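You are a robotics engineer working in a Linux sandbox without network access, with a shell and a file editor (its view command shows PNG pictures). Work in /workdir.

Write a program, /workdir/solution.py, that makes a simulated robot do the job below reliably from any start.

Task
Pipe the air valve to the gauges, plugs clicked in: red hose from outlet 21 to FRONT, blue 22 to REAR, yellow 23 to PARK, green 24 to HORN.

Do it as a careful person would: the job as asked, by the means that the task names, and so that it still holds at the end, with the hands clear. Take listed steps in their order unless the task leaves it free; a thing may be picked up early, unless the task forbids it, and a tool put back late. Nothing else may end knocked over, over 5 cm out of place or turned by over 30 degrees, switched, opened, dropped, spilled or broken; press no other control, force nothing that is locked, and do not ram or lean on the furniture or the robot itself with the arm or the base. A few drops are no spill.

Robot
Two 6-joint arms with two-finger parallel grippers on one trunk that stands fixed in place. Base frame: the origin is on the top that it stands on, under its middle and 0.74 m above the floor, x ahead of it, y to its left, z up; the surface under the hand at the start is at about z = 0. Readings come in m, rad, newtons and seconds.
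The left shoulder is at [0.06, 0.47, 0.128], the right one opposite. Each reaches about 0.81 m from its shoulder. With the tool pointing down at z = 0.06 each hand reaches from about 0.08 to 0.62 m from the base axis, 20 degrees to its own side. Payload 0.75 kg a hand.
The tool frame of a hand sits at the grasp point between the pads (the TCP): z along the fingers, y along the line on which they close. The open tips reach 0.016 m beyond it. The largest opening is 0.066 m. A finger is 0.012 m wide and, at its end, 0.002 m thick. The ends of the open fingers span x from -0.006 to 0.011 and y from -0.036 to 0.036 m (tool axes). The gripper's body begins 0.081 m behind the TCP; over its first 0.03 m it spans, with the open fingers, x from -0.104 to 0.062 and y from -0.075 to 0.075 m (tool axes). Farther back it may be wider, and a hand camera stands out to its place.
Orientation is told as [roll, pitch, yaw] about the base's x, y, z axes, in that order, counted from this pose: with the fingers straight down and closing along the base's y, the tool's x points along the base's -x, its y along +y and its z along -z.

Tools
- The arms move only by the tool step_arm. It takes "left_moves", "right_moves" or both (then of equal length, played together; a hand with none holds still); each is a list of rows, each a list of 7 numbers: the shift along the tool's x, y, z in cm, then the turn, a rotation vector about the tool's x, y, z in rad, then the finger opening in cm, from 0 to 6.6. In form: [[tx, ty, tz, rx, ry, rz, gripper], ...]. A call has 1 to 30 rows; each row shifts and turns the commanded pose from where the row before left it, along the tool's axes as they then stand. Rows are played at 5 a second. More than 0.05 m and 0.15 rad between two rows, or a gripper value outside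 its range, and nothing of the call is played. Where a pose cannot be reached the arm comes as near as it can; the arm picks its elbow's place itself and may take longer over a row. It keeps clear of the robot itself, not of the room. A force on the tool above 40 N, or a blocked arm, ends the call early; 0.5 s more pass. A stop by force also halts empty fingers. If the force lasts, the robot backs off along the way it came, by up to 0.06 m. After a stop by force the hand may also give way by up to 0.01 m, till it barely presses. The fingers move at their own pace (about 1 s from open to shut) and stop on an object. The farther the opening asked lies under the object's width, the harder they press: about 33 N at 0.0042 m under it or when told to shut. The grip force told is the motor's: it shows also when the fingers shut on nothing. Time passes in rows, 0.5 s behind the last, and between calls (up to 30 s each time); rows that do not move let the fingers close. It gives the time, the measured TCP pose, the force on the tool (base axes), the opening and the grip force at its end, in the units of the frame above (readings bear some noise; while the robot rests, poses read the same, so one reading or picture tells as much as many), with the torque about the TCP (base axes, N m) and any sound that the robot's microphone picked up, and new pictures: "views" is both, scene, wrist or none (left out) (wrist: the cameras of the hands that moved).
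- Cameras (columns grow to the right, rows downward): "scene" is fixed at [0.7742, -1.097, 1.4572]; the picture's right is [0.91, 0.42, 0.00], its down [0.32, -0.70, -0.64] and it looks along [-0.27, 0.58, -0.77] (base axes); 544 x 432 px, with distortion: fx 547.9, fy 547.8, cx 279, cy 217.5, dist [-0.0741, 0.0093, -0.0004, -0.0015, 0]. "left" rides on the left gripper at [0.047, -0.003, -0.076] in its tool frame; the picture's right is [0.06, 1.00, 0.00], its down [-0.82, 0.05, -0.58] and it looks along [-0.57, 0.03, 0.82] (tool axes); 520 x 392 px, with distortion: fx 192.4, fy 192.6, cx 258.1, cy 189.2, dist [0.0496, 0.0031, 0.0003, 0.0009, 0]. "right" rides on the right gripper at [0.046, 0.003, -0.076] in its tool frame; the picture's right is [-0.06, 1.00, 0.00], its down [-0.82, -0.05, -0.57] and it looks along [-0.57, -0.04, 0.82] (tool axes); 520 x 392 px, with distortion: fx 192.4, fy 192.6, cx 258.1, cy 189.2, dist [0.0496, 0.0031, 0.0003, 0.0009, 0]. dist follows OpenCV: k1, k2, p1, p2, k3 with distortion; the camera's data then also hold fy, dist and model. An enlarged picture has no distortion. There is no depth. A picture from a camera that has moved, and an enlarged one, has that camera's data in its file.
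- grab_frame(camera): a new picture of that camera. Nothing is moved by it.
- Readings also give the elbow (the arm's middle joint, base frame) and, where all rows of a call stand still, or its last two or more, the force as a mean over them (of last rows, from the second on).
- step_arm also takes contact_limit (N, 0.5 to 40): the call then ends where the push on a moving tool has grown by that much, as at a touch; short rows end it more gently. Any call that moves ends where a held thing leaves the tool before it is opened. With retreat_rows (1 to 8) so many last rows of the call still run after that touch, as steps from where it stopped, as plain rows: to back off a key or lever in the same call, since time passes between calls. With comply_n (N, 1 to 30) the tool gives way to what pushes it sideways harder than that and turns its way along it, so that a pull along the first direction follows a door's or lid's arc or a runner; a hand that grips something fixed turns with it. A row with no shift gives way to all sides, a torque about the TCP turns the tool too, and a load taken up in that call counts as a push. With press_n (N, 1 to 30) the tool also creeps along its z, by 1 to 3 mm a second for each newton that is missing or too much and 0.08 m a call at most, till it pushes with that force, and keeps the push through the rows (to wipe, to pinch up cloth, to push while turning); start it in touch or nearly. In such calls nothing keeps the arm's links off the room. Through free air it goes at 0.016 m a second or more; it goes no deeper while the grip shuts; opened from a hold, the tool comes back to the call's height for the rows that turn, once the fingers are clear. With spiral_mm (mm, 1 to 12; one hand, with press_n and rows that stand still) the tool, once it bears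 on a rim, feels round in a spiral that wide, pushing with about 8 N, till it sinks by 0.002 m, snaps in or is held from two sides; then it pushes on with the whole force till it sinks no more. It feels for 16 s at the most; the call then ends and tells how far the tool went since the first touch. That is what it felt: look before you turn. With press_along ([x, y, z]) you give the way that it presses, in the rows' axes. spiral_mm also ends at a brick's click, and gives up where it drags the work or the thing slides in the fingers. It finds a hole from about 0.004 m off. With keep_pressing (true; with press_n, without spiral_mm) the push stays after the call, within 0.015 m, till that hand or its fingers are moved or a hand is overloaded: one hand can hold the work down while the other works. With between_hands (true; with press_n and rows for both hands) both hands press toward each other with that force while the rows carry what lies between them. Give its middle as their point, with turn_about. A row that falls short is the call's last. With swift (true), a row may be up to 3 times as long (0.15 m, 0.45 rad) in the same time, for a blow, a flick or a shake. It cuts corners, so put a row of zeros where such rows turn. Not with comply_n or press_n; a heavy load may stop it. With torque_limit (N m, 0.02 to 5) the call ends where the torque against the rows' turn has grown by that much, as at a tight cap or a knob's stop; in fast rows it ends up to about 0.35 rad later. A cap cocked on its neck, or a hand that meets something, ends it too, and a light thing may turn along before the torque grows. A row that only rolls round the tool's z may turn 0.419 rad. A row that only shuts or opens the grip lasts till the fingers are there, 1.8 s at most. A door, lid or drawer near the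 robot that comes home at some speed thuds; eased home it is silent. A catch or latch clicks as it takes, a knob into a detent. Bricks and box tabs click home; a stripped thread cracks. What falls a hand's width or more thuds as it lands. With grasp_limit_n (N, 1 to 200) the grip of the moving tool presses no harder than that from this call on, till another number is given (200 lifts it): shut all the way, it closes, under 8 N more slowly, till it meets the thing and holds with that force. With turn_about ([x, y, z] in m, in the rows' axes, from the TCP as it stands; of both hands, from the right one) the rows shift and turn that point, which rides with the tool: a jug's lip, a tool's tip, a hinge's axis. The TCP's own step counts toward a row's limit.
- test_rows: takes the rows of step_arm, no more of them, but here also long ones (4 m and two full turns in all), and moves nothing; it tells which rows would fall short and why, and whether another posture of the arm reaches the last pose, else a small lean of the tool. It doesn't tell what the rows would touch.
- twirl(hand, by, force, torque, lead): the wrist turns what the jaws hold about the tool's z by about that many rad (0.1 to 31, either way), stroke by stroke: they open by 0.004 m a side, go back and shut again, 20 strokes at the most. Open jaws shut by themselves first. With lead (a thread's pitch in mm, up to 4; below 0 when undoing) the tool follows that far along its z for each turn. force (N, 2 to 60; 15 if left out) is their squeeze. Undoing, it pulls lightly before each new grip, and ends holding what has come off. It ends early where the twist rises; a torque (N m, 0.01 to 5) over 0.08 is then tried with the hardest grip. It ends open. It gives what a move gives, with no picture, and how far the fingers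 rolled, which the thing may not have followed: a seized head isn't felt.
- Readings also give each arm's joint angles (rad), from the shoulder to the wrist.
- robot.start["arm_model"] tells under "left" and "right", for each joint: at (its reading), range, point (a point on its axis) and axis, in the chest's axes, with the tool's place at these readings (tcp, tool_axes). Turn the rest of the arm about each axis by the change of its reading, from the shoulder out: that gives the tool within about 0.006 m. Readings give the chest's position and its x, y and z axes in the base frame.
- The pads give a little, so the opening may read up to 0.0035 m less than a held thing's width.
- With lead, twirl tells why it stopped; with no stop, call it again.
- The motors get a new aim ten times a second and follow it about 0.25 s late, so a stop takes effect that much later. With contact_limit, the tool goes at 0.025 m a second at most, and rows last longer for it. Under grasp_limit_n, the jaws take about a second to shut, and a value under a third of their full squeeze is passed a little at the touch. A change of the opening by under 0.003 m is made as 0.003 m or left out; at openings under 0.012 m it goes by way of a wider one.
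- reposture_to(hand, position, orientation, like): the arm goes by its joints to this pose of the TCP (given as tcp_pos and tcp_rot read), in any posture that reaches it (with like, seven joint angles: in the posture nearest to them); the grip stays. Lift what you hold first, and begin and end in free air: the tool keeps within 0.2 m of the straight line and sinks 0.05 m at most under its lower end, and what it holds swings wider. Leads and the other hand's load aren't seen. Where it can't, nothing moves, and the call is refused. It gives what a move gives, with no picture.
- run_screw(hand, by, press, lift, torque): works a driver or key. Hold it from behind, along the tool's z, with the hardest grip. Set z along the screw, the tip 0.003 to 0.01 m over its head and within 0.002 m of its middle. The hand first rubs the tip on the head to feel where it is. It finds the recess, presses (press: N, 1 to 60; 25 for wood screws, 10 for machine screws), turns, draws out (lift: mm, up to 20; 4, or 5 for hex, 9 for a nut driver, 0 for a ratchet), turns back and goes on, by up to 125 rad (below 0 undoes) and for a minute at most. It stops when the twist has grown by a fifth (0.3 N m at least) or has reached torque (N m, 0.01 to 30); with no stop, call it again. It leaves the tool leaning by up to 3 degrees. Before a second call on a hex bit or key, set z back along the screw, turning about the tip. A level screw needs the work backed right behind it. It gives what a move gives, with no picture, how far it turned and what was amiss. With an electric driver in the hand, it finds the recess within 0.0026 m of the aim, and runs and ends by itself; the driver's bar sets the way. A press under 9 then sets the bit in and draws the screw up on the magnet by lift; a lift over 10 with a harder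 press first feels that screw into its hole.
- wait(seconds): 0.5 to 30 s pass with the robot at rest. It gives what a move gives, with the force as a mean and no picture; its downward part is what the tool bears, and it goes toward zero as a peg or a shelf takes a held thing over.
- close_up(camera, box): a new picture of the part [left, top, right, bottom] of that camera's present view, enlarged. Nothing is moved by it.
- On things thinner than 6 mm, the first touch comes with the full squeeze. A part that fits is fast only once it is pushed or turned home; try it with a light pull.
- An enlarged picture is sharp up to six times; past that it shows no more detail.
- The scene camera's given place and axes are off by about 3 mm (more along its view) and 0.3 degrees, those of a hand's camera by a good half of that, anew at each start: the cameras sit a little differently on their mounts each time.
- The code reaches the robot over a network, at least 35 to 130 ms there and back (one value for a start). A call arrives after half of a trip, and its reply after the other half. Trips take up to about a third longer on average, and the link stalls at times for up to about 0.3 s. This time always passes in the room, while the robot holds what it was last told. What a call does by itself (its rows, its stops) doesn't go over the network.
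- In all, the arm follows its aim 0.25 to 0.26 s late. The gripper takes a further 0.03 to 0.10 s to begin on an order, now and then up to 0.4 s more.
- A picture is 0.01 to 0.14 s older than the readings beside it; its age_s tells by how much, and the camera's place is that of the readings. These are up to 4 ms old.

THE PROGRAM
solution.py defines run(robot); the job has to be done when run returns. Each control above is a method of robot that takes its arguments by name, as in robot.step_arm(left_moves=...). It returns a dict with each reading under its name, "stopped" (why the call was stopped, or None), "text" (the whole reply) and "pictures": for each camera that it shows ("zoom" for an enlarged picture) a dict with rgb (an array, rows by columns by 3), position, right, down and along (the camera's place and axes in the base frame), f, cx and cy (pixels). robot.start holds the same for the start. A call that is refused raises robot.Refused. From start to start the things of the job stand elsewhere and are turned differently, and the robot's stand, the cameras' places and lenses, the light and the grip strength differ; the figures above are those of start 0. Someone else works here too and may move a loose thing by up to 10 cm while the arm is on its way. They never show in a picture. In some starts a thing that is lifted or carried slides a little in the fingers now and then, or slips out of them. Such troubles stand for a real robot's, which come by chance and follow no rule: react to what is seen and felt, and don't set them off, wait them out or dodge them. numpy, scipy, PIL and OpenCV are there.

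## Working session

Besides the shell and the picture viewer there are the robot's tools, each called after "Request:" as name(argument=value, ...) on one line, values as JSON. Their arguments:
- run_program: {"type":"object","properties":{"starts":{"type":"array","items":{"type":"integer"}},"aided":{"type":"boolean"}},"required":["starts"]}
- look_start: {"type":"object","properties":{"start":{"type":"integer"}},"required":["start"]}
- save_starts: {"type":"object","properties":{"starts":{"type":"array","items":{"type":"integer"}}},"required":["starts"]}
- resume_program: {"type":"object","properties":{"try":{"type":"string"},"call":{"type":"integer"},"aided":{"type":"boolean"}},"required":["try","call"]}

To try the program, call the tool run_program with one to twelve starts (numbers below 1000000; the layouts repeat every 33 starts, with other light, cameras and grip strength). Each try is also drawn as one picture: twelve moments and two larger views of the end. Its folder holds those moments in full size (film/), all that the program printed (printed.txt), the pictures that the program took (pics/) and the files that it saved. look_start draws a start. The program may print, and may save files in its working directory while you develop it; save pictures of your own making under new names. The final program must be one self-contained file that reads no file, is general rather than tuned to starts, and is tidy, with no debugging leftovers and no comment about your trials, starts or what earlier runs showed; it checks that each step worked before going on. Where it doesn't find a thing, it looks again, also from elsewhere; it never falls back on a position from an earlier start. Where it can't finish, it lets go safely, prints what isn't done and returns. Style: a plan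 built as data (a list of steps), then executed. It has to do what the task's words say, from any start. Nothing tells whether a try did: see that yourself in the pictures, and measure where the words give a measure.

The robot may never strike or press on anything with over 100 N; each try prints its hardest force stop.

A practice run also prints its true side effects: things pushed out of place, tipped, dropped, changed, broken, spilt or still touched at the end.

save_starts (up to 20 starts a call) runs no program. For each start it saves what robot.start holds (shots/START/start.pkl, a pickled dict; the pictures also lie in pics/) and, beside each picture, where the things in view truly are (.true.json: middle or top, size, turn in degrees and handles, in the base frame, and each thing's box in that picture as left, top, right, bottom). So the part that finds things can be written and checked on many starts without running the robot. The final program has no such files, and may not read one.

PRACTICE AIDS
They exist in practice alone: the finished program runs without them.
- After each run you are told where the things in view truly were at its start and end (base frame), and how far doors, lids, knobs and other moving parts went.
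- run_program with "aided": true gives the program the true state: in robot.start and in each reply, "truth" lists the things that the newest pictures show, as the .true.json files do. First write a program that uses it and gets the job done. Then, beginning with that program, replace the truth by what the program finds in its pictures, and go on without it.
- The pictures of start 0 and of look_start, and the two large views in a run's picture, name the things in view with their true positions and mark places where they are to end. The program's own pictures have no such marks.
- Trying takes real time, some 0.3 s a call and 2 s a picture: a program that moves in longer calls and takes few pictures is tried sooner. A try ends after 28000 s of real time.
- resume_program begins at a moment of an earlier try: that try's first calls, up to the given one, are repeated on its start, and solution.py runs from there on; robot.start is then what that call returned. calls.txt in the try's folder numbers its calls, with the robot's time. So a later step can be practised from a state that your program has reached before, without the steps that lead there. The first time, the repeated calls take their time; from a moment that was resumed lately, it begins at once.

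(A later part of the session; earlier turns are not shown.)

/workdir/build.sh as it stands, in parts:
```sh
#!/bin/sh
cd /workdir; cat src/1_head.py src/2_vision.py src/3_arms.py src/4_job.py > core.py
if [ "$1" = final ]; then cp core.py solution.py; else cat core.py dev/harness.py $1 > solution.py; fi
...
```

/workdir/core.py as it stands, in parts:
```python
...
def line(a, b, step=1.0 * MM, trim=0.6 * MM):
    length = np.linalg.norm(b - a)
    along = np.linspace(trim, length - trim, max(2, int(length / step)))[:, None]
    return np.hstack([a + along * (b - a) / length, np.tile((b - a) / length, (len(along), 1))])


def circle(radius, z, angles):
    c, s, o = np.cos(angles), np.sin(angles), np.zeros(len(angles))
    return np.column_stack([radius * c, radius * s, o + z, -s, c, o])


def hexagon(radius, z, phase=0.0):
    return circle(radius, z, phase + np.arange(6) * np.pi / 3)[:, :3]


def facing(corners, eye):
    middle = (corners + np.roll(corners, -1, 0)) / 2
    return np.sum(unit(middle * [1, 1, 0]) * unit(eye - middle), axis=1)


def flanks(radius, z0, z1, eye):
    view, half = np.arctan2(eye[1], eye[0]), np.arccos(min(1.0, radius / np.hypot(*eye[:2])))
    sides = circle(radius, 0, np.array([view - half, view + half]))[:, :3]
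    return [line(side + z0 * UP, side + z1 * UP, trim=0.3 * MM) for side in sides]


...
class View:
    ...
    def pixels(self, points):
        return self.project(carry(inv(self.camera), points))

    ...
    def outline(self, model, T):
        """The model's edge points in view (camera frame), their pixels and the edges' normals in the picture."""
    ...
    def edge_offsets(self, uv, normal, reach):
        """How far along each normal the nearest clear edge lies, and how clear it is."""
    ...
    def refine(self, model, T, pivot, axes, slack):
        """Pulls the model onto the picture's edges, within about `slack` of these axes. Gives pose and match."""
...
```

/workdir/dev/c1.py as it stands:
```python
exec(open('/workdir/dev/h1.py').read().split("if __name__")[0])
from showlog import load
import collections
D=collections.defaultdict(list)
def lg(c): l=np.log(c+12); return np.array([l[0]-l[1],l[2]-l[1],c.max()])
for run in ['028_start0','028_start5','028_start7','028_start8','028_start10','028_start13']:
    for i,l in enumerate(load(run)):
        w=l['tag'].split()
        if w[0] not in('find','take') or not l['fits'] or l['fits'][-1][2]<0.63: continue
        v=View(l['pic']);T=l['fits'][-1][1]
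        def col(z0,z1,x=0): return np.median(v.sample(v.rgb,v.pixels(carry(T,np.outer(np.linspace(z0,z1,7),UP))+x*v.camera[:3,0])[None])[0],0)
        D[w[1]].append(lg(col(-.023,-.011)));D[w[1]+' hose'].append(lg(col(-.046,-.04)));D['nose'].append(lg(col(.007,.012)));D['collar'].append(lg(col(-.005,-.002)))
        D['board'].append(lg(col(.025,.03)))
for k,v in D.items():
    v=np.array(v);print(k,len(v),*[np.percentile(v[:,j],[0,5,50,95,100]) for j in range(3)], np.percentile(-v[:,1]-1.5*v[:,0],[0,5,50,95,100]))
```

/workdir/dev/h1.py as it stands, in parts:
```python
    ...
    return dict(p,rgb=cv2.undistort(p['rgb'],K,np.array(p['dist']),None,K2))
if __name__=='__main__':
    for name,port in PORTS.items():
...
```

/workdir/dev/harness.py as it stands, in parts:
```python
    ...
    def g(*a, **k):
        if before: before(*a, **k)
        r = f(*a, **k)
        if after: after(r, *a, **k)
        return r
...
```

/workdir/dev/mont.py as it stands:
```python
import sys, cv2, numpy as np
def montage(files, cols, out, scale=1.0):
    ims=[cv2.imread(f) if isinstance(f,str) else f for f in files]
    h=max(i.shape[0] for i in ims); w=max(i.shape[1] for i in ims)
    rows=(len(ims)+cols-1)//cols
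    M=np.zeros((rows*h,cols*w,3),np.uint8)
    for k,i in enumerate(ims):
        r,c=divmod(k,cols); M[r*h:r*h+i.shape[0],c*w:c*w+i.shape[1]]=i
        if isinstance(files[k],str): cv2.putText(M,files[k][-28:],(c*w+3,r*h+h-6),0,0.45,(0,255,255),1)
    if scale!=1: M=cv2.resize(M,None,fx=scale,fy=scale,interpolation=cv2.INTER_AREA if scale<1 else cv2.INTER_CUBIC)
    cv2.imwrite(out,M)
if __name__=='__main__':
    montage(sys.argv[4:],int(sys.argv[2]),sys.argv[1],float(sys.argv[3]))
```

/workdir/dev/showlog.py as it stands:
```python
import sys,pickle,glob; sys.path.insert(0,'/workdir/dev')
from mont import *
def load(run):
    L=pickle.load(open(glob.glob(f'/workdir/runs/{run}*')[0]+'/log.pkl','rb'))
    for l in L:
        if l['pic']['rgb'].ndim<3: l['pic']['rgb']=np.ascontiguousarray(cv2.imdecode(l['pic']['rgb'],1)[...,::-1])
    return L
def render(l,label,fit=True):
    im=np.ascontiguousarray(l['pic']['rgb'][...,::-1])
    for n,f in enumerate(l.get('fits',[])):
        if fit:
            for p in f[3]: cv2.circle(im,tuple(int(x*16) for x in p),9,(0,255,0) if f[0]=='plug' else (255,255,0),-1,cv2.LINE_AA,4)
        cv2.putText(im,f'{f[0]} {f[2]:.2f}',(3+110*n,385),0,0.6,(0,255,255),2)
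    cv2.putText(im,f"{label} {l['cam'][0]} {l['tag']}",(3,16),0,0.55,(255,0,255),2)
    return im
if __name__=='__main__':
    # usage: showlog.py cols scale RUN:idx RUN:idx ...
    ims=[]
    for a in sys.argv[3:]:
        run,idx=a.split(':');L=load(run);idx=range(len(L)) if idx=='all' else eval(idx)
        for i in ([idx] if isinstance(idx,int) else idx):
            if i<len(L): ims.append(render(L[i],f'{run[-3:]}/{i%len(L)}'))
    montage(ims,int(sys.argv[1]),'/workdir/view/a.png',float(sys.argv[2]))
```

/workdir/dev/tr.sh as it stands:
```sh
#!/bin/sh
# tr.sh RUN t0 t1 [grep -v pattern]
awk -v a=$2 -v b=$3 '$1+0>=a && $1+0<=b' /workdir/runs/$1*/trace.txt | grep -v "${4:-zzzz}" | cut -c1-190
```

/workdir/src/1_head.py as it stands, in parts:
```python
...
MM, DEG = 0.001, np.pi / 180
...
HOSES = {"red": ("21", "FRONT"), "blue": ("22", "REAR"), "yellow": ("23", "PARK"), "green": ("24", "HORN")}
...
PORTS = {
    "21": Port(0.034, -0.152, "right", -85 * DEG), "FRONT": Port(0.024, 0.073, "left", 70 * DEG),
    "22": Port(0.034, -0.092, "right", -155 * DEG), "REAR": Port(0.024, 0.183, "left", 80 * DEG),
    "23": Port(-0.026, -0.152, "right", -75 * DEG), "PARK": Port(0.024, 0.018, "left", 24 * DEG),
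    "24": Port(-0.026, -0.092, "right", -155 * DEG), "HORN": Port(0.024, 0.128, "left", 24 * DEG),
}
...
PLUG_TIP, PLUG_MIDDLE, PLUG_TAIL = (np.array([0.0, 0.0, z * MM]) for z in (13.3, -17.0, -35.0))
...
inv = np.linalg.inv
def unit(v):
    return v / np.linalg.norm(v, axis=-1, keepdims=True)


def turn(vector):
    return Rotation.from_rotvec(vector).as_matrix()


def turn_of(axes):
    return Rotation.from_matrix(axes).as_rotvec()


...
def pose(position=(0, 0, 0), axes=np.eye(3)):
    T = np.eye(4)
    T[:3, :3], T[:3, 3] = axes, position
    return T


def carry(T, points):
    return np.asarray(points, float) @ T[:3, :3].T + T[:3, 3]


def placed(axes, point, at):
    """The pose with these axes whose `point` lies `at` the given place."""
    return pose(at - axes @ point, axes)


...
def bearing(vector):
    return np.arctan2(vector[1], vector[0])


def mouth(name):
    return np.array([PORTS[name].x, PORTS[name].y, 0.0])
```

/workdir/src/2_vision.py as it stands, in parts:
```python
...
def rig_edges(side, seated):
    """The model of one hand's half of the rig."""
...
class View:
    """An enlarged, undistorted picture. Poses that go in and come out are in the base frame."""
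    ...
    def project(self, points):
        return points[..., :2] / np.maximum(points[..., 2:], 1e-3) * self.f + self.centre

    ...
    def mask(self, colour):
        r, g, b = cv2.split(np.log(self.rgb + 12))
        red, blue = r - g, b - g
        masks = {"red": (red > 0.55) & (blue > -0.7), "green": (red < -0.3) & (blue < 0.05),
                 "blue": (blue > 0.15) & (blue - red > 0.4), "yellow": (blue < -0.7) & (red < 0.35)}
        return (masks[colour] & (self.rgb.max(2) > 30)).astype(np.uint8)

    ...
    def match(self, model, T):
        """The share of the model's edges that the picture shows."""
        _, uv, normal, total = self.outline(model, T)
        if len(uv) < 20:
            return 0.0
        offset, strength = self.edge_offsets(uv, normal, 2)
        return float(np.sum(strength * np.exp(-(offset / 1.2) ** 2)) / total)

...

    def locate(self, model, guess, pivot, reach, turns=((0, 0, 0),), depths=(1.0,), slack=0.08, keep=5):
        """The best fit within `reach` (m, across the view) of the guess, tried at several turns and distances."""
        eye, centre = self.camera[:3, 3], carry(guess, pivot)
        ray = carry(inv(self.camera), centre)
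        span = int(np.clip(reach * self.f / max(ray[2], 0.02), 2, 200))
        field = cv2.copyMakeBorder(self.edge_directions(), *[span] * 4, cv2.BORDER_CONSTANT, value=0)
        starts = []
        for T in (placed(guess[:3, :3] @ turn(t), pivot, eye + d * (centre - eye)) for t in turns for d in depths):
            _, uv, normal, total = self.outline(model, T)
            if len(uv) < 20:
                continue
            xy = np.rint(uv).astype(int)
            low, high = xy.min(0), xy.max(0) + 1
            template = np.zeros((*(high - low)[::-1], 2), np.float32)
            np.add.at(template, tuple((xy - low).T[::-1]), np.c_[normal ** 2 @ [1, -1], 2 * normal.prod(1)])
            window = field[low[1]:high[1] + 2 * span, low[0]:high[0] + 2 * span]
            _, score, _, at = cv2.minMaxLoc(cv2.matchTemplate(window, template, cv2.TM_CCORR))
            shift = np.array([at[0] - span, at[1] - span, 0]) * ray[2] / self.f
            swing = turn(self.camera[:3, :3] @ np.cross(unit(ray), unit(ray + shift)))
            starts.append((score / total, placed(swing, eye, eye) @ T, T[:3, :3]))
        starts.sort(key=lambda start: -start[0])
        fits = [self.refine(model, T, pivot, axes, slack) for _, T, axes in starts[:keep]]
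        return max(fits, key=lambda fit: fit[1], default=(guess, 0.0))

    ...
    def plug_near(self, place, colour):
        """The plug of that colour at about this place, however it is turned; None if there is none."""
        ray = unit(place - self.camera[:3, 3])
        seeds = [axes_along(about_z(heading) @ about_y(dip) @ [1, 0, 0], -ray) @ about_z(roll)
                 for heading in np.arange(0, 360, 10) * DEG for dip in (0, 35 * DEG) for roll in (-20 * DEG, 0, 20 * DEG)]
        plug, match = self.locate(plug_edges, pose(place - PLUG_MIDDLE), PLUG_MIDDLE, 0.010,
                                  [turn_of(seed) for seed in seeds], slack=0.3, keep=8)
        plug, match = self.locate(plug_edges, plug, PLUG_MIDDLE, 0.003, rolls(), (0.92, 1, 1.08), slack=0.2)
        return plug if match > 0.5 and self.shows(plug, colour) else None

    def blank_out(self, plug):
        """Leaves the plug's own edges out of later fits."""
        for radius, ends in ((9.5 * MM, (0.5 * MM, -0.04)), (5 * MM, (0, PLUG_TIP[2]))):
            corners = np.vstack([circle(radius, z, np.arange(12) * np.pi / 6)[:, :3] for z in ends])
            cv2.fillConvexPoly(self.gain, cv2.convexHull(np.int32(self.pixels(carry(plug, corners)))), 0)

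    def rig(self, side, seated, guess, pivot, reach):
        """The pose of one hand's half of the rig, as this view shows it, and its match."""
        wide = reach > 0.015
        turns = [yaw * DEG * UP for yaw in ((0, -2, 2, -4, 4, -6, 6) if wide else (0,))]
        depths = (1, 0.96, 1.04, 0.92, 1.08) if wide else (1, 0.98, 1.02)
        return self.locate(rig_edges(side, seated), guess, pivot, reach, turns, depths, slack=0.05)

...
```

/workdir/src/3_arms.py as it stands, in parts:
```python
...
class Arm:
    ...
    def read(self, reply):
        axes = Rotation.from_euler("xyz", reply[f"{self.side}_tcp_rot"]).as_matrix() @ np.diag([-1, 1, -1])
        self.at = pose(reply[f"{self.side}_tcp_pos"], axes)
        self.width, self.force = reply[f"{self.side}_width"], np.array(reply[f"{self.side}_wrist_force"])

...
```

```bash
cd /workdir && dev/tr.sh 028_start13 298 358 "moved\|match"; echo; dev/tr.sh 028_start7 205 245 "moved\|match"; echo; dev/tr.sh 028_start10 140 175 "moved\|match"; python dev/showlog.py 4 0.7 "028_start13:[54,55,56,-1]"
```

```text
298 STEP seat 22 call 147
299     pic 52 plug q 0.64 d [ 1.1  0.3 -0.5] rot [ -4.7   8.1 -32. ]
299     pic 52 rig q 0.32 d [-10.3   8.4  -0.8] rot [ 1.1  0.9 -1.5]
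299   sight 22 tip [-31.7 -25.5  62.8] axis [-7.1 -4.6] held [16.9 -1.3 27.7] 58.9
301     pic 53 plug q 0.71 d [ 0.1 -0.   0. ] rot [ -0.4   0.4 -32.1]
301     pic 53 rig q 0.28 d [ 1.  -3.3 -2.4] rot [0.6 0.7 0.9]
301   sight 22 tip [-2.7  0.8 20.9] axis [ 1.1 -0.7] held [16.8 -1.3 27.8] 58.9
313   settled [0.7 0.7 0.3] 0.4
313     pic 54 plug q 0.81 d [-0.7 -0.2  0. ] rot [  3.3  -6.  -32.3]
313     pic 54 rig q 0.26 d [ 0.2 -0.9  0.2] rot [0.3 0.9 0.3]
313   sight 22 tip [3.1 3.  7.2] axis [8.3 3.1] held [15.8 -1.4 29.2] 50.8
319   feel 5 0.008 tip [-2.8 -1.7 -2.6] F [ 1.2 -0.3  2.4] w 0.0133 call 156
324   feel 5 0.01 tip [-2.7 -0.9 -3.1] F [0.2 1.2 4.1] w 0.0133 call 157
330   feel 5 0.012 tip [-2.5 -1.5 -4.2] F [0.5 0.8 2.7] w 0.0133 call 158
330     pic 55 plug q 0.75 d [0.8 0.3 1.6] rot [  1.9  -3.8 -30.4]
336   rock 14 tip [-1.8 -1.1 -6.5] F [ 2.5  3.6 10.5] w 0.0131 call 160
340   rock 18 tip [-1.5 -1.2 -9.9] F [ 1.8  2.7 17. ] w 0.0131 call 161
345   rock 21 tip [ -1.8  -1.4 -13.3] F [ 3.3  4.8 16.2] w 0.0131 call 162
350   rock 24 tip [ -2.4  -1.8 -19.9] F [ 3.   4.5 18.7] w 0.0133 call 163
353   feel -4 0.003 tip [ -1.3  -2.1 -19.6] F [-0.7 -1.2 -4.4] w 0.0133 call 164
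356   !! call 166 stopped in row 5 (right hand): the arm was blocked; the commanded pose is now the measured one []
356 TROUBLE a move was stopped: stopped in row 5 (right hand): the arm was blocked; the commanded pose is now the measured one
356 STEP lay_back  call 166
358   !! call 167 stopped in row 5 (right hand): the held thing left the tool; the commanded pose is now the measured one []
358 TROUBLE the plug slipped out of the right hand
358 STEP lay_back  call 167

209   feel 5 0.008 tip [-1.5 -0.  -2.3] F [2.2 0.6 0.1] w 0.0151 call 100
214   feel 5 0.01 tip [-1.2  0.1 -3.9] F [0.8 1.9 0.7] w 0.0132 call 101
214     pic 37 plug q 0.58 d [ 2.7  1.4 -0.4] rot [ -6.7   6.9 -29.9]
220   rock 14 tip [ 1.4  0.3 -5.1] F [4.2 4.3 8.2] w 0.0132 call 103
224   rock 18 tip [ 0.3  0.1 -7.7] F [ 1.7  2.9 12.6] w 0.0132 call 104
229   rock 21 tip [ -0.4   0.2 -10.8] F [ 3.1  2.9 16. ] w 0.0132 call 105
233   rock 24 tip [ -1.    0.  -14.9] F [ 0.9  2.4 18. ] w 0.0132 call 106
238   !! call 107  ['heard: snap']
238   rock 27 tip [ -5.4  -1.4 -26.3] F [ 1.1  5.5 13.8] w 0.0132 call 107
240   feel -4 0.003 tip [ -3.2   0.3 -26. ] F [-5.3 -6.7 -2.6] w 0.0132 call 108

143   settled [-0.4 -0.5 -1.4] 0.2
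143     pic 29 plug q 0.75 d [ 0.1  0.2 -0.2] rot [-1.7 -0.4 17.2]
143     pic 29 rig q 0.55 d [ 0.1 -0.2 -0.2] rot [-0.1 -0.1 -0.1]
143   sight 21 tip [-0.1 -1.1  5.3] axis [ 0.3 -1.7] held [17.6 -0.6 24. ] 55.5
149   feel 5 0.008 tip [ 0.6 -1.9 -2.8] F [ 1.2 -1.1  0.5] w 0.0133 call 81
154   feel 5 0.01 tip [ 0.5 -1.  -4. ] F [0.6 0.3 0.8] w 0.0133 call 82
154     pic 30 plug q 0.67 d [-0.1  1.1  0.5] rot [ -3.1  -1.2 -31. ]
159   rock 14 tip [ 0.7 -2.  -8.7] F [ 1.5 -0.2 10.1] w 0.0133 call 84
164   rock 18 tip [  0.6  -1.6 -11.3] F [-0.2 -1.  14. ] w 0.0133 call 85
168   rock 21 tip [  0.9  -2.3 -15.5] F [ 1.2 -1.6 17.6] w 0.0133 call 86
173   !! call 87  ['heard: snap']
173   rock 24 tip [  1.2  -4.  -22.6] F [ 1.3 -0.2 17.8] w 0.0133 call 87
```

```bash
cd /workdir && ls runs/028_start13 runs/028_start13/film; cat runs/028_start13/printed.txt | tail; sed -n 160,170p runs/028_start13/calls.txt | cut -c1-200
```

```text
runs/028_start13:
calls.txt
film
film.png
log.pkl
pics
printed.txt
solution.py
state.pkl
trace.txt

runs/028_start13/film:
00_0s.png
01_16s.png
02_43s.png
03_63s.png
04_98s.png
05_125s.png
06_160s.png
07_190s.png
08_237s.png
09_282s.png
10_355s.png
11_406s.png
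237s [take blue 22] the right hand missed the blue plug
356s [seat 22] a move was stopped: stopped in row 5 (right hand): the arm was blocked; the commanded pose is now the measured one
358s [lay_back ] the plug slipped out of the right hand
396s [take blue 22] the blue plug is no longer where it was
seated 2 real 696
160 335.7 s step_arm
161 340.4 s step_arm
162 345.0 s step_arm
163 349.7 s step_arm
164 353.1 s step_arm
165 354.5 s step_arm
166 356.3 s step_arm
167 357.8 s step_arm
168 364.4 s step_arm
169 369.1 s step_arm
170 370.7 s step_arm
```

View /workdir/view/a.png

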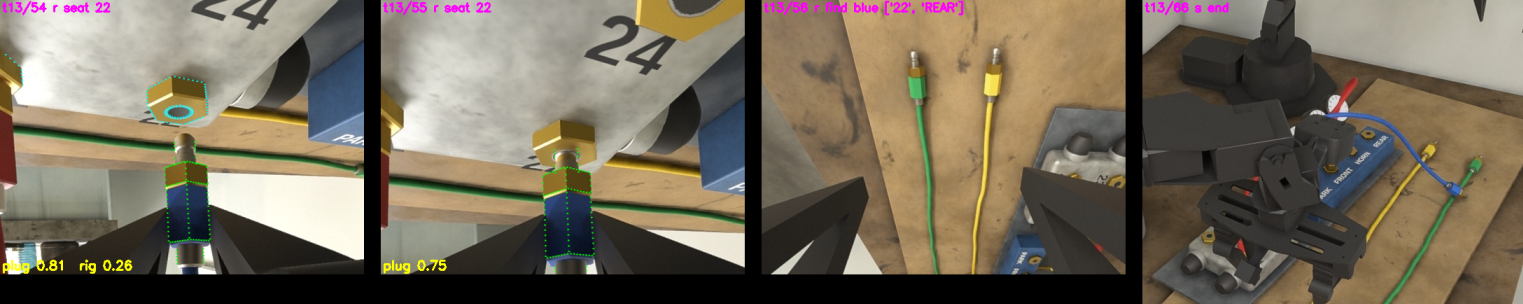

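```bash
cd /workdir && python - <<'E'
import re
s=open('src/2_vision.py').read()
s=s.replace('''"blue": (blue > 0.15) & (blue - red > 0.4), "yellow": (blue < -0.7) & (red < 0.35)}''','''"blue": (blue > 0.15) & (blue - red > 0.4), "yellow": (blue + 1.5 * red < -0.4) & (red > -0.2)}''')
s=s.replace('''    def locate(self, model, guess, pivot, reach, turns=((0, 0, 0),), depths=(1.0,), slack=0.08, keep=5):
        """The best fit within `reach` (m, across the view) of the guess, tried at several turns and distances."""
''','''    def locate(self, model, guess, pivot, reach, turns, depths, slack, colour=None):
        """The best fit within `reach` (m, across the view) of the guess, tried at several turns and distances.

        With a colour, the pivot has to lie on it.
        """
''')
s=s.replace('''        starts = []
        for T in (placed''','''        allowed = 1 if colour is None else cv2.getRectSubPix(self.mask(colour), [2 * span + 1] * 2, self.project(ray))
        starts = []
        for T in (placed''')
s=s.replace('cv2.minMaxLoc(cv2.matchTemplate(window, template, cv2.TM_CCORR))','cv2.minMaxLoc(allowed * cv2.matchTemplate(window, template, cv2.TM_CCORR))')
s=s.replace('starts[:keep]','starts[:6]').replace('slack=0.3, keep=8)','slack=0.3)')
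open('src/2_vision.py','w').write(s)
E
cat > dev/c3.py <<'E'
exec(open('/workdir/dev/h1.py').read().split("if __name__")[0])
from showlog import load
import itertools
order=[n for p in HOSES.values() for n in p]
def cases():
    for run in ['028_start0','028_start5','028_start7','028_start8','028_start13']:
        for i,l in enumerate(load(run)):
            w=l['tag'].split()
            f=[f for f in l['fits'] if f[0]=='rig']
            if w[0]=='seat' and f and f[0][6]>0.02 and l['fits'][0][0]=='plug':
                v=View(l['pic']);v.blank_out(l['fits'][0][1]);yield run,i,v,w[1],set(order[:order.index(w[1])]),f[0]
def grid(*axes): return [np.array(t)*DEG for t in itertools.product(*axes)]
def old(v,name,seated,g): return v.rig(PORTS[name].side,seated,g,mouth(name),0.03)
def new(v,name,seated,g):
    model=rig_edges(PORTS[name].side,seated);m=mouth(name)
    T,q=v.locate(model,g,m,0.035,grid([0],[0],[0,-3,3,-6,6]),np.arange(0.84,1.17,0.04),0.1)
    T,q=v.locate(model,T,m,0.008,grid([0,-3,3,-6,6],[0,-3,3,-6,6],[0,-3,3]),(1,),0.1)
    return v.locate(model,T,m,0.004,grid([0],[0],[0]),(1,.96,.98,1.02,1.04),0.1)
def single(v,name,seated,g):
    model=rig_edges(PORTS[name].side,seated);m=mouth(name)
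    P,q=v.locate(port_edges,g@pose(m),np.zeros(3),0.035,grid([0],[0],[0]),np.arange(0.8,1.21,0.04),0.02)
    near=[n for n in PORTS if np.linalg.norm(carry(g,mouth(n))-P[:3,3])<0.05 and n not in seated] or [name]
    return max((v.locate(model,P@pose(-mouth(n)),mouth(n),0.002,grid(*[[0,-3,3,-6,6]]*3),(1,),0.1) for n in near),key=lambda f:f[1])
if __name__=='__main__':
    rng=np.random.default_rng(0);fs=[eval(a) for a in sys.argv[1:]];tot={f:[0,0,0,0] for f in fs}
    for run,i,v,name,seated,f in cases():
        ref,q=single(v,name,seated,f[1]);pm=v.match(port_edges,ref@pose(mouth(name)))
        if pm<0.5: print(run,i,name,'skip',round(q,2),round(pm,2));continue
        out=[]
        for k in range(2):
            hand=carry(v.camera,[0,-.05,.09]);g=pose(unit(rng.normal(size=3))*0.02)@placed(turn(unit(rng.normal(size=3))*7*DEG),hand,hand)@ref
            for fn in fs:
                t=time.time();T,qq=fn(v,name,seated,g);e=np.linalg.norm(carry(T,mouth(name))-carry(ref,mouth(name)));ok=v.match(port_edges,T@pose(mouth(name)))>0.4
                c=0 if ok and e<0.008 else 1 if not ok else 2;tot[fn][c]+=1;tot[fn][3]+=time.time()-t;out.append('+.X'[c])
            out.append(' ')
        print(run,i,name,round(q,2),round(pm,2),''.join(out),flush=True)
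    print({f.__name__:v for f,v in tot.items()})
E
timeout 570 python dev/c3.py old new single
```

```text
028_start0 14 21 0.85 0.9 .++ +++ 
028_start0 18 FRONT 0.3 0.6 +++ ..+ 
028_start0 42 22 0.33 0.92 ++. +++ 
028_start0 46 REAR 0.46 0.69 .++ +++ 
028_start0 60 23 0.74 0.9 .++ +++ 
028_start0 64 PARK 0.27 0.87 .++ +++ 
028_start0 87 24 0.82 0.91 +++ +++ 
028_start0 91 HORN 0.54 0.79 +++ +++ 
028_start5 14 21 0.87 0.91 .+. +++ 
028_start5 18 FRONT 0.36 0.63 +++ ++X 
028_start5 32 22 0.3 0.89 ++. +++ 
028_start5 36 REAR 0.44 0.66 .++ +++ 
028_start5 62 23 0.63 0.9 ..+ +++ 
028_start7 14 21 0.74 0.87 ..+ +++ 
028_start7 18 FRONT 0.36 0.7 +++ +++ 
028_start7 19 FRONT 0.25 0.63 ++. +++ 
028_start7 20 FRONT 0.4 0.86 .++ .++ 
028_start7 34 22 0.33 0.75 ++. +++ 
028_start7 38 REAR skip 0.44 0.42
028_start7 39 REAR skip 0.27 0.0
028_start7 40 REAR skip 0.45 0.47
028_start7 41 REAR skip 0.44 0.41
028_start7 54 REAR skip 0.07 0.0
028_start7 55 REAR skip 0.21 0.0
028_start7 56 REAR skip 0.1 0.0
028_start7 57 REAR skip 0.1 0.0
028_start8 14 21 0.86 0.88 .++ +++ 
028_start8 18 FRONT 0.36 0.6 ++X ++X 
028_start8 32 22 0.32 0.89 ++. +++ 
028_start8 36 REAR 0.49 0.68 .++ +++ 
028_start8 50 23 0.81 0.88 +++ +++ 
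028_start8 54 PARK 0.34 0.84 +++ +++ 
028_start8 57 PARK 0.2 0.63 +++ +++ 
028_start8 62 PARK 0.22 0.72 +++ +++ 
028_start13 21 21 0.87 0.91 +++ .++ 
028_start13 25 FRONT 0.35 0.67 +++ .+X 
028_start13 52 22 0.32 0.92 +++ ++. 
{'old': [43, 15, 0, 30.92832922935486], 'new': [55, 3, 0, 87.81097388267517], 'single': [47, 7, 4, 75.74132704734802]}
```

```bash
cd /workdir && cat > dev/c4.py <<'E'
exec(open('/workdir/dev/c3.py').read().split("if __name__")[0])
from showlog import render
from mont import montage
ims=[]
for run,i,v,name,seated,f in cases():
    if (run[-2:],i) in (('t7',38),('t7',40),('t7',54),('t7',56),('t0',18),('t8',36)):
        T,q=new(v,name,seated,f[1]);pm=v.match(port_edges,T@pose(mouth(name)))
        l=load(run)[i];l['fits']=[('rig',T,q,v.outline(rig_edges(PORTS[name].side,seated),T)[1])];ims.append(render(l,f'{run[-2:]}/{i} {pm:.2f}'))
        print(run,i,q,pm,(carry(T,mouth(name))-carry(f[4],mouth(name)))*1000,np.degrees(turn_of(T[:3,:3]@f[4][:3,:3].T)))
montage(ims,3,'/workdir/view/a.png',1.0)
E
python dev/c4.py
```

```text
Traceback (most recent call last):
  File "/workdir/dev/c4.py", line 1, in <module>
    exec(open('/workdir/dev/c3.py').read().split("if __name__")[0])
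    ~~~~^^^^^^^^^^^^^^^^^^^^^^^^^^^^^^^^^^^^^^^^^^^^^^^^^^^^^^^^^^^
  File "<string>", line 1
    exec(open('/workdir/dev/h1.py').read().split("
                                                 ^
SyntaxError: unterminated string literal (detected at line 1)
```

View /workdir/view/a.png

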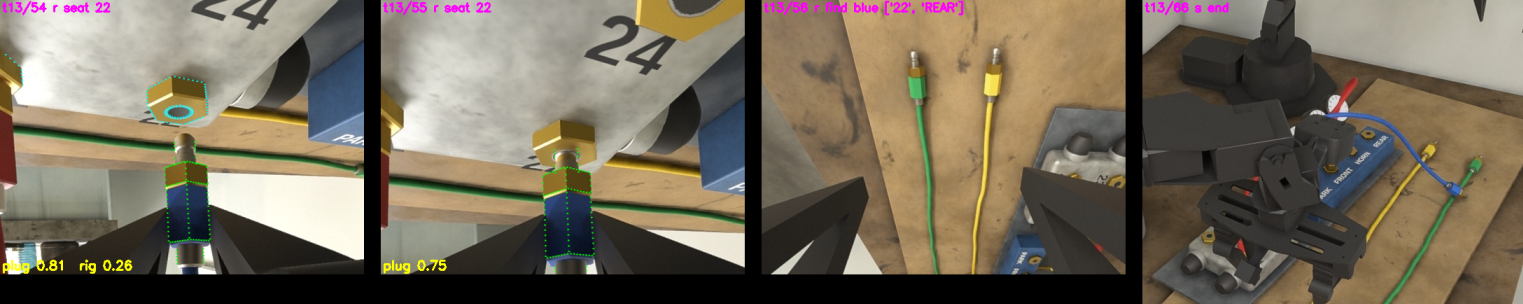

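```bash
cd /workdir && sed -i '1s/.*/from c3 import */' dev/c4.py && sed -i '1s/.*/from h1 import */' dev/c3.py dev/c1.py && python dev/c4.py
```

```text
028_start0 18 0.2972135486302192 0.5954730257123735 [-4.32  8.63 -8.36] [ 2.93  0.85 -2.77]
028_start7 38 0.4369348687084973 0.41307420078596807 [-16.21  19.45 -16.61] [ 5.92 -1.64 -4.4 ]
028_start7 40 0.4558786040396913 0.5042626474795465 [-18.9   18.76 -17.17] [ 5.95 -1.3  -4.9 ]
028_start7 54 0.10047022984191611 0.0 [ 10.17   5.9  -10.  ] [ 4.25 -5.46  5.51]
028_start7 56 0.17761277369892015 0.20676337222582739 [ -0.59   0.84 -33.51] [-4.18 -5.33  1.38]
028_start8 36 0.48491762102037794 0.6848328614745305 [7.73 2.69 3.19] [-0.31 -1.16  0.23]
```

View /workdir/view/a.png

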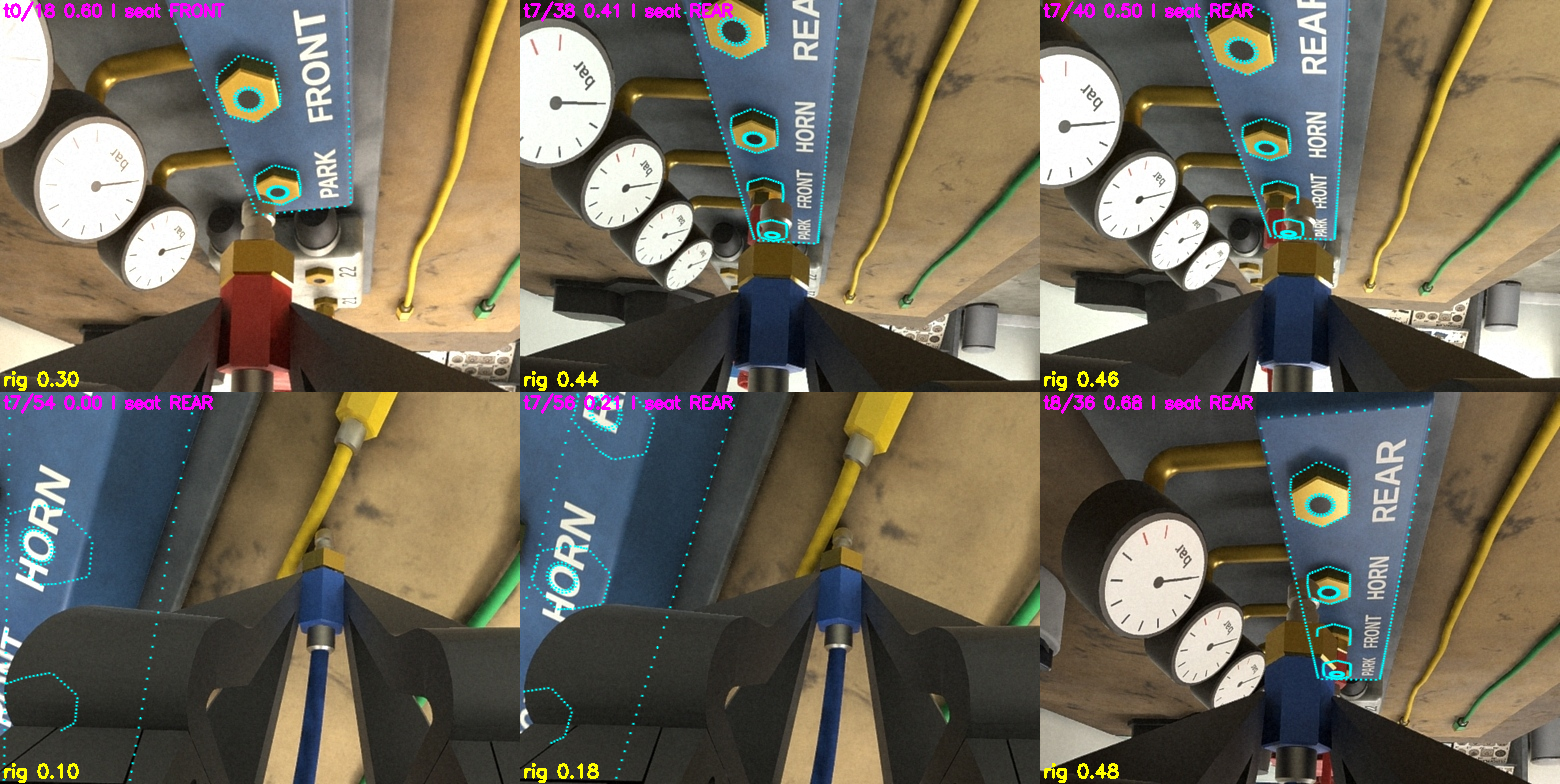

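```bash
cd /workdir && cat > dev/c5.py <<'E'
from c3 import *
S=pickle.load(open('/workdir/runs/028_start0/state.pkl','rb'))
def one(v,g):
    return v.locate(plug_edges,g,PLUG_MIDDLE,0.015,grid((0,-10,10,-20,20),[0],(0,-15,15,30)),(1,.95,1.05),0.15)
def two(v,g):
    T,q=one(v,g)
    return v.locate(plug_edges,T,PLUG_MIDDLE,0.002,grid((0,-4,4,-8,8),[0],(0,-5,5)),(1,.98,1.02,.96,1.04),0.3)
for run in ['028_start5','028_start7','028_start13','028_start10']:
    last=None
    for i,l in enumerate(load(run)):
        w=l['tag'].split()
        if w[0]=='seat' and l['fits'] and l['fits'][0][0]=='plug':
            if last!=w[1]: print();print(run[4:],w[1],end=': ');last=w[1];n=0
            n+=1
            if n>3: continue
            v=View(l['pic']);g=l['fits'][0][4];o=[]
            for fn in (one,two):
                T,q=fn(v,g);C=inv(v.camera)@T;tip=carry(C,PLUG_TIP)*1000
                o.append(f"{q:.2f} {np.linalg.norm(tip):5.1f} {np.degrees(np.arcsin(C[2,2])):4.1f}")
            print(' > '.join(o),end=' | ')
E
python dev/c5.py
```

```text
start5 21: 0.84 106.4  2.6 > 0.84 106.4  2.1 | 0.76 105.0  0.2 > 0.76 105.1  1.0 | 0.81 106.3  1.5 > 0.81 106.3  1.4 | 
start5 FRONT: 0.79 109.4  5.8 > 0.79 109.4  5.7 | 0.82 109.3  4.9 > 0.82 109.3  5.4 | 0.77 109.2  5.6 > 0.77 109.2  5.6 | 
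start5 22: 0.80 106.8  1.6 > 0.80 106.8  1.6 | 0.82 106.8  1.4 > 0.82 106.8  1.4 | 0.82 106.8  1.6 > 0.83 106.8  1.6 | 
start5 REAR: 0.70 108.9  3.6 > 0.70 108.9  3.4 | 0.71 108.9  4.2 > 0.70 108.9  4.2 | 0.74 109.1  3.9 > 0.74 109.0  3.8 | 
start5 23: 0.59 106.9  0.3 > 0.60 109.0  3.1 | 0.62 108.9  3.9 > 0.62 108.8  3.7 | 0.59 109.0  7.3 > 0.59 109.0  6.1 | 
start7 21: 0.70 107.3  2.4 > 0.70 107.3  1.8 | 0.80 107.4  0.5 > 0.81 107.4  0.9 | 0.75 107.8  1.0 > 0.75 107.7  1.1 | 
start7 FRONT: 0.69 110.7  5.9 > 0.69 110.7  5.8 | 0.71 110.6  5.1 > 0.70 110.6  5.7 | 0.75 110.7  5.0 > 0.75 110.8  5.5 | 
start7 22: 0.68 111.1  1.4 > 0.67 111.0  2.0 | 0.67 111.0  3.9 > 0.69 111.2  1.7 | 0.67 110.8  0.6 > 0.69 110.8  3.0 | 
start7 REAR: 0.71 111.1  5.3 > 0.72 111.1  5.1 | 0.70 111.1  4.1 > 0.66 109.0  5.4 | 0.70 110.5  3.5 > 0.72 111.0  4.9 | 
start13 21: 0.78 108.0 -1.7 > 0.71 107.2 -3.6 | 0.76 108.7 -0.7 > 0.78 108.4 -1.4 | 0.75 108.7 -0.9 > 0.76 108.4 -1.8 | 
start13 FRONT: 0.80 111.5  7.3 > 0.80 111.6  7.2 | 0.83 111.5  7.9 > 0.83 111.5  7.9 | 0.83 111.5  7.2 > 0.83 111.5  7.2 | 
start13 22: 0.75 115.1  5.6 > 0.67 113.6  1.7 | 0.70 112.0 -4.0 > 0.70 111.9 -3.9 | 0.80 115.2  4.4 > 0.79 115.2  4.2 | 
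start10 21: 0.70 109.0 -3.3 > 0.71 109.2 -1.0 | 0.76 109.7 -0.2 > 0.77 109.7 -0.4 | 0.74 108.9 -0.7 > 0.73 109.0 -0.8 | 
start10 FRONT: 0.71 111.1  7.5 > 0.71 111.1  8.0 | 0.80 111.2  7.8 > 0.80 111.2  7.8 | 0.81 111.0  6.8 > 0.81 111.1  7.2 | 
```

```bash
cd /workdir && cat > dev/c6.py <<'E'
from c3 import *
from mont import montage
ims=[]
for run,i in (('028_start13',54),('028_start5',16),('028_start5',51),('028_start7',36),('028_start0',66)):
    l=load(run)[i];v=View(l['pic']);T=l['fits'][0][1];c=v.pixels(carry(T,[0,0,-.012]));d=np.linalg.norm(carry(inv(v.camera)@T,PLUG_MIDDLE));k=v.f/d
    s=700/(0.058*k);M=np.array([[s,0,150-s*c[0]],[0,s,350-s*c[1]]])
    im=cv2.warpAffine(np.ascontiguousarray(l['pic']['rgb'][...,::-1]),M,(300,700),flags=cv2.INTER_CUBIC);im=(255*(im/255)**.7).astype(np.uint8)
    eye=carry(inv(T),v.camera[:3,3]);a=bearing(eye)
    for r,z in ((2.9,13.3),(3.87,12),(3.87,8),(3.87,5.8),(4.85,-35)):
        for p in v.pixels(carry(T,circle(r*MM,z*MM,a+np.linspace(-1.5,1.5,7))[:,:3])): cv2.circle(im,tuple(np.int32(M@[*p,1])),1,(0,0,255),-1)
    ims.append(im)
cv2.imwrite('view/a.png',np.hstack(ims))
E
python dev/c6.py
```

```text
(no output)
```

View /workdir/view/a.png

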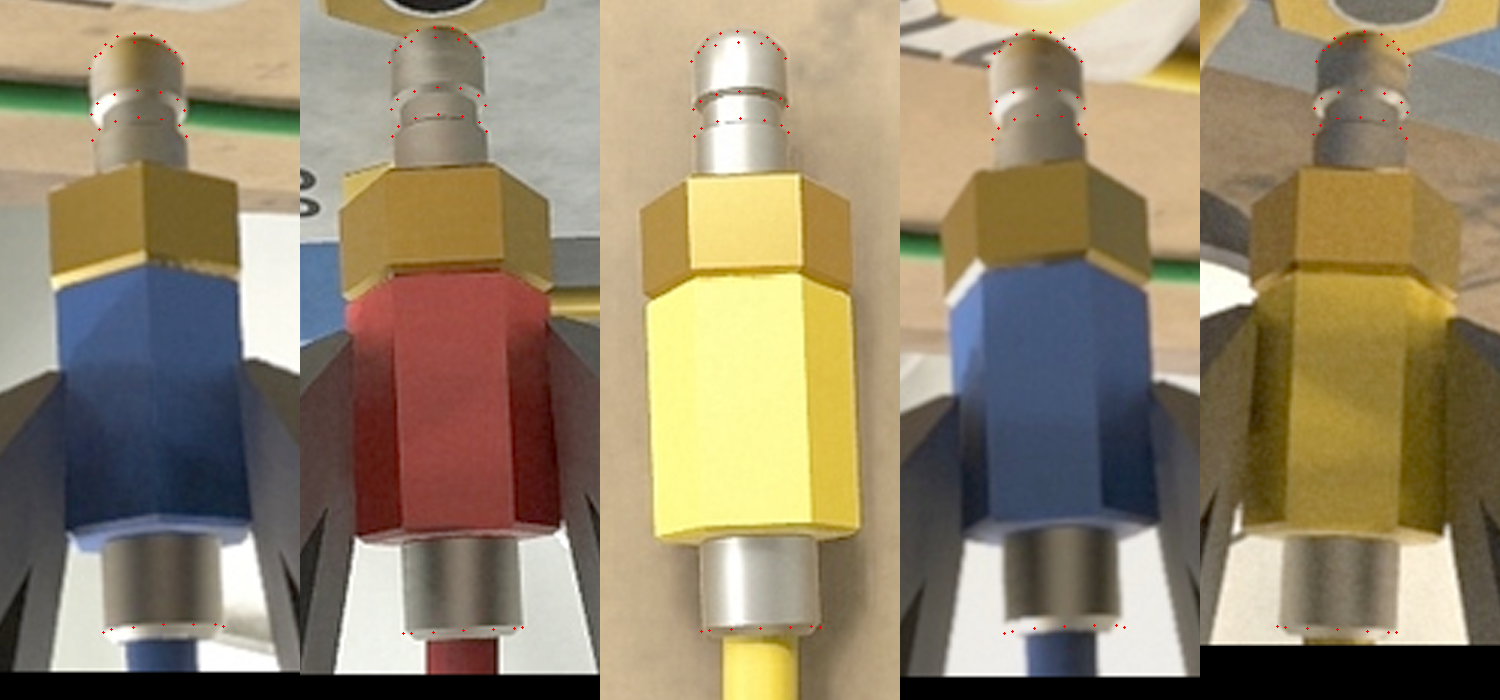

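```bash
cd /workdir && cat > dev/c7.py <<'E'
from c3 import *
P=dict(c=-6.2,f=-7.0,R=8.36,b=-26.2,e=-27.0,tip=13.3,nose=3.87,fer=4.85)
def groups(eye,P):
    G={}
    H=lambda r,z: hexagon(r*MM,z*MM)
    seen=facing(H(8.66,0),eye)>0.12
    for k,(a,b) in dict(Rc=(H(8.66,0),H(8.66,P['c'])),R=(H(P['R'],P['f']),H(P['R'],P['b']))).items():
        G[k]=np.vstack([line(a[i],b[i],1.5*MM) for i in range(6) if seen[i] or seen[i-1]])
    for k,a in dict(z0=H(8.66,0),c=H(8.66,P['c']),f=H(P['R'],P['f']),b=H(P['R'],P['b']),e=H(P['R']-.8,P['e'])).items():
        G[k]=np.vstack([line(a[i],a[(i+1)%6]) for i in range(6) if seen[i]])
    G['nose']=np.vstack(flanks(P['nose']*MM,2.5*MM,5.5*MM,eye)+flanks(P['nose']*MM,8.2*MM,11.5*MM,eye));G['fer']=np.vstack(flanks(P['fer']*MM,-34*MM,-29*MM,eye))
    G['tip']=circle(2.9*MM,P['tip']*MM,bearing(eye)+np.linspace(-.9,.9,8))
    return G
if __name__=='__main__':
    data=[]
    for run in ['028_start0','028_start5','028_start7','028_start8','028_start13']:
        for i,l in enumerate(load(run)):
            if l['tag'].split()[0] in('seat','take') and l['fits'] and l['fits'][0][0]=='plug' and l['fits'][0][2]>.68 and i%2: data.append([View(l['pic']),l['fits'][0][1]])
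    print(len(data))
    for it in range(6):
        res={k:[] for k in P};Q=[]
        for d in data:
            v=d[0];model=lambda e:np.vstack(list(groups(e,P).values()))
            d[1],q=v.refine(model,d[1],PLUG_MIDDLE,d[1][:3,:3],0.3);Q.append(q)
            for k in P:
                _,uv,n,_=v.outline(lambda e:groups(e,P)[k],d[1]);_,uv2,_,_=v.outline(lambda e:groups(e,dict(P,**{k:P[k]+.01}))[k],d[1])
                if len(uv)!=len(uv2) or len(uv)<4: continue
                o,s=v.edge_offsets(uv,n,2);g=np.sum((uv2-uv)*n,1)/.01
                res[k].append((np.sum(s*o*g),np.sum(s*g*g),s.mean()))
        print(round(np.mean(Q),3),{k:(round(P[k],2),round(np.mean(res[k],0)[2],2)) for k in P})
        for k in P: a=np.sum(res[k],0);P[k]+=float(1.5*a[0]/a[1])
E
python dev/c7.py | sed 's/np.float..//g'
```

```text
93
0.643 {'c': (-6.2, (0.71)), 'f': (-7.0, (1.0)), 'R': (8.36, (0.9)), 'b': (-26.2, (0.91)), 'e': (-27.0, (0.96)), 'tip': (13.3, (0.91)), 'nose': (3.87, (0.78)), 'fer': (4.85, (0.97))}
0.657 {'c': (-6.32, (0.74)), 'f': (-7.08, (0.99)), 'R': (8.33, (0.9)), 'b': (-26.33, (0.95)), 'e': (-26.92, (0.95)), 'tip': (13.38, (0.92)), 'nose': (3.81, (0.78)), 'fer': (4.84, (0.97))}
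0.675 {'c': (-6.43, (0.76)), 'f': (-7.15, (0.99)), 'R': (8.29, (0.9)), 'b': (-26.42, (0.97)), 'e': (-26.88, (0.96)), 'tip': (13.41, (0.9)), 'nose': (3.8, (0.78)), 'fer': (4.79, (0.97))}
0.688 {'c': (-6.53, (0.79)), 'f': (-7.24, (0.99)), 'R': (8.26, (0.9)), 'b': (-26.47, (0.99)), 'e': (-26.83, (0.97)), 'tip': (13.43, (0.89)), 'nose': (3.8, (0.78)), 'fer': (4.76, (0.97))}
0.702 {'c': (-6.64, (0.79)), 'f': (-7.32, (0.99)), 'R': (8.21, (0.9)), 'b': (-26.51, (0.99)), 'e': (-26.77, (0.98)), 'tip': (13.4, (0.87)), 'nose': (3.79, (0.79)), 'fer': (4.74, (0.96))}
0.715 {'c': (-6.75, (0.8)), 'f': (-7.4, (0.99)), 'R': (8.17, (0.9)), 'b': (-26.52, (0.99)), 'e': (-26.7, (0.98)), 'tip': (13.32, (0.88)), 'nose': (3.78, (0.79)), 'fer': (4.71, (0.96))}
```

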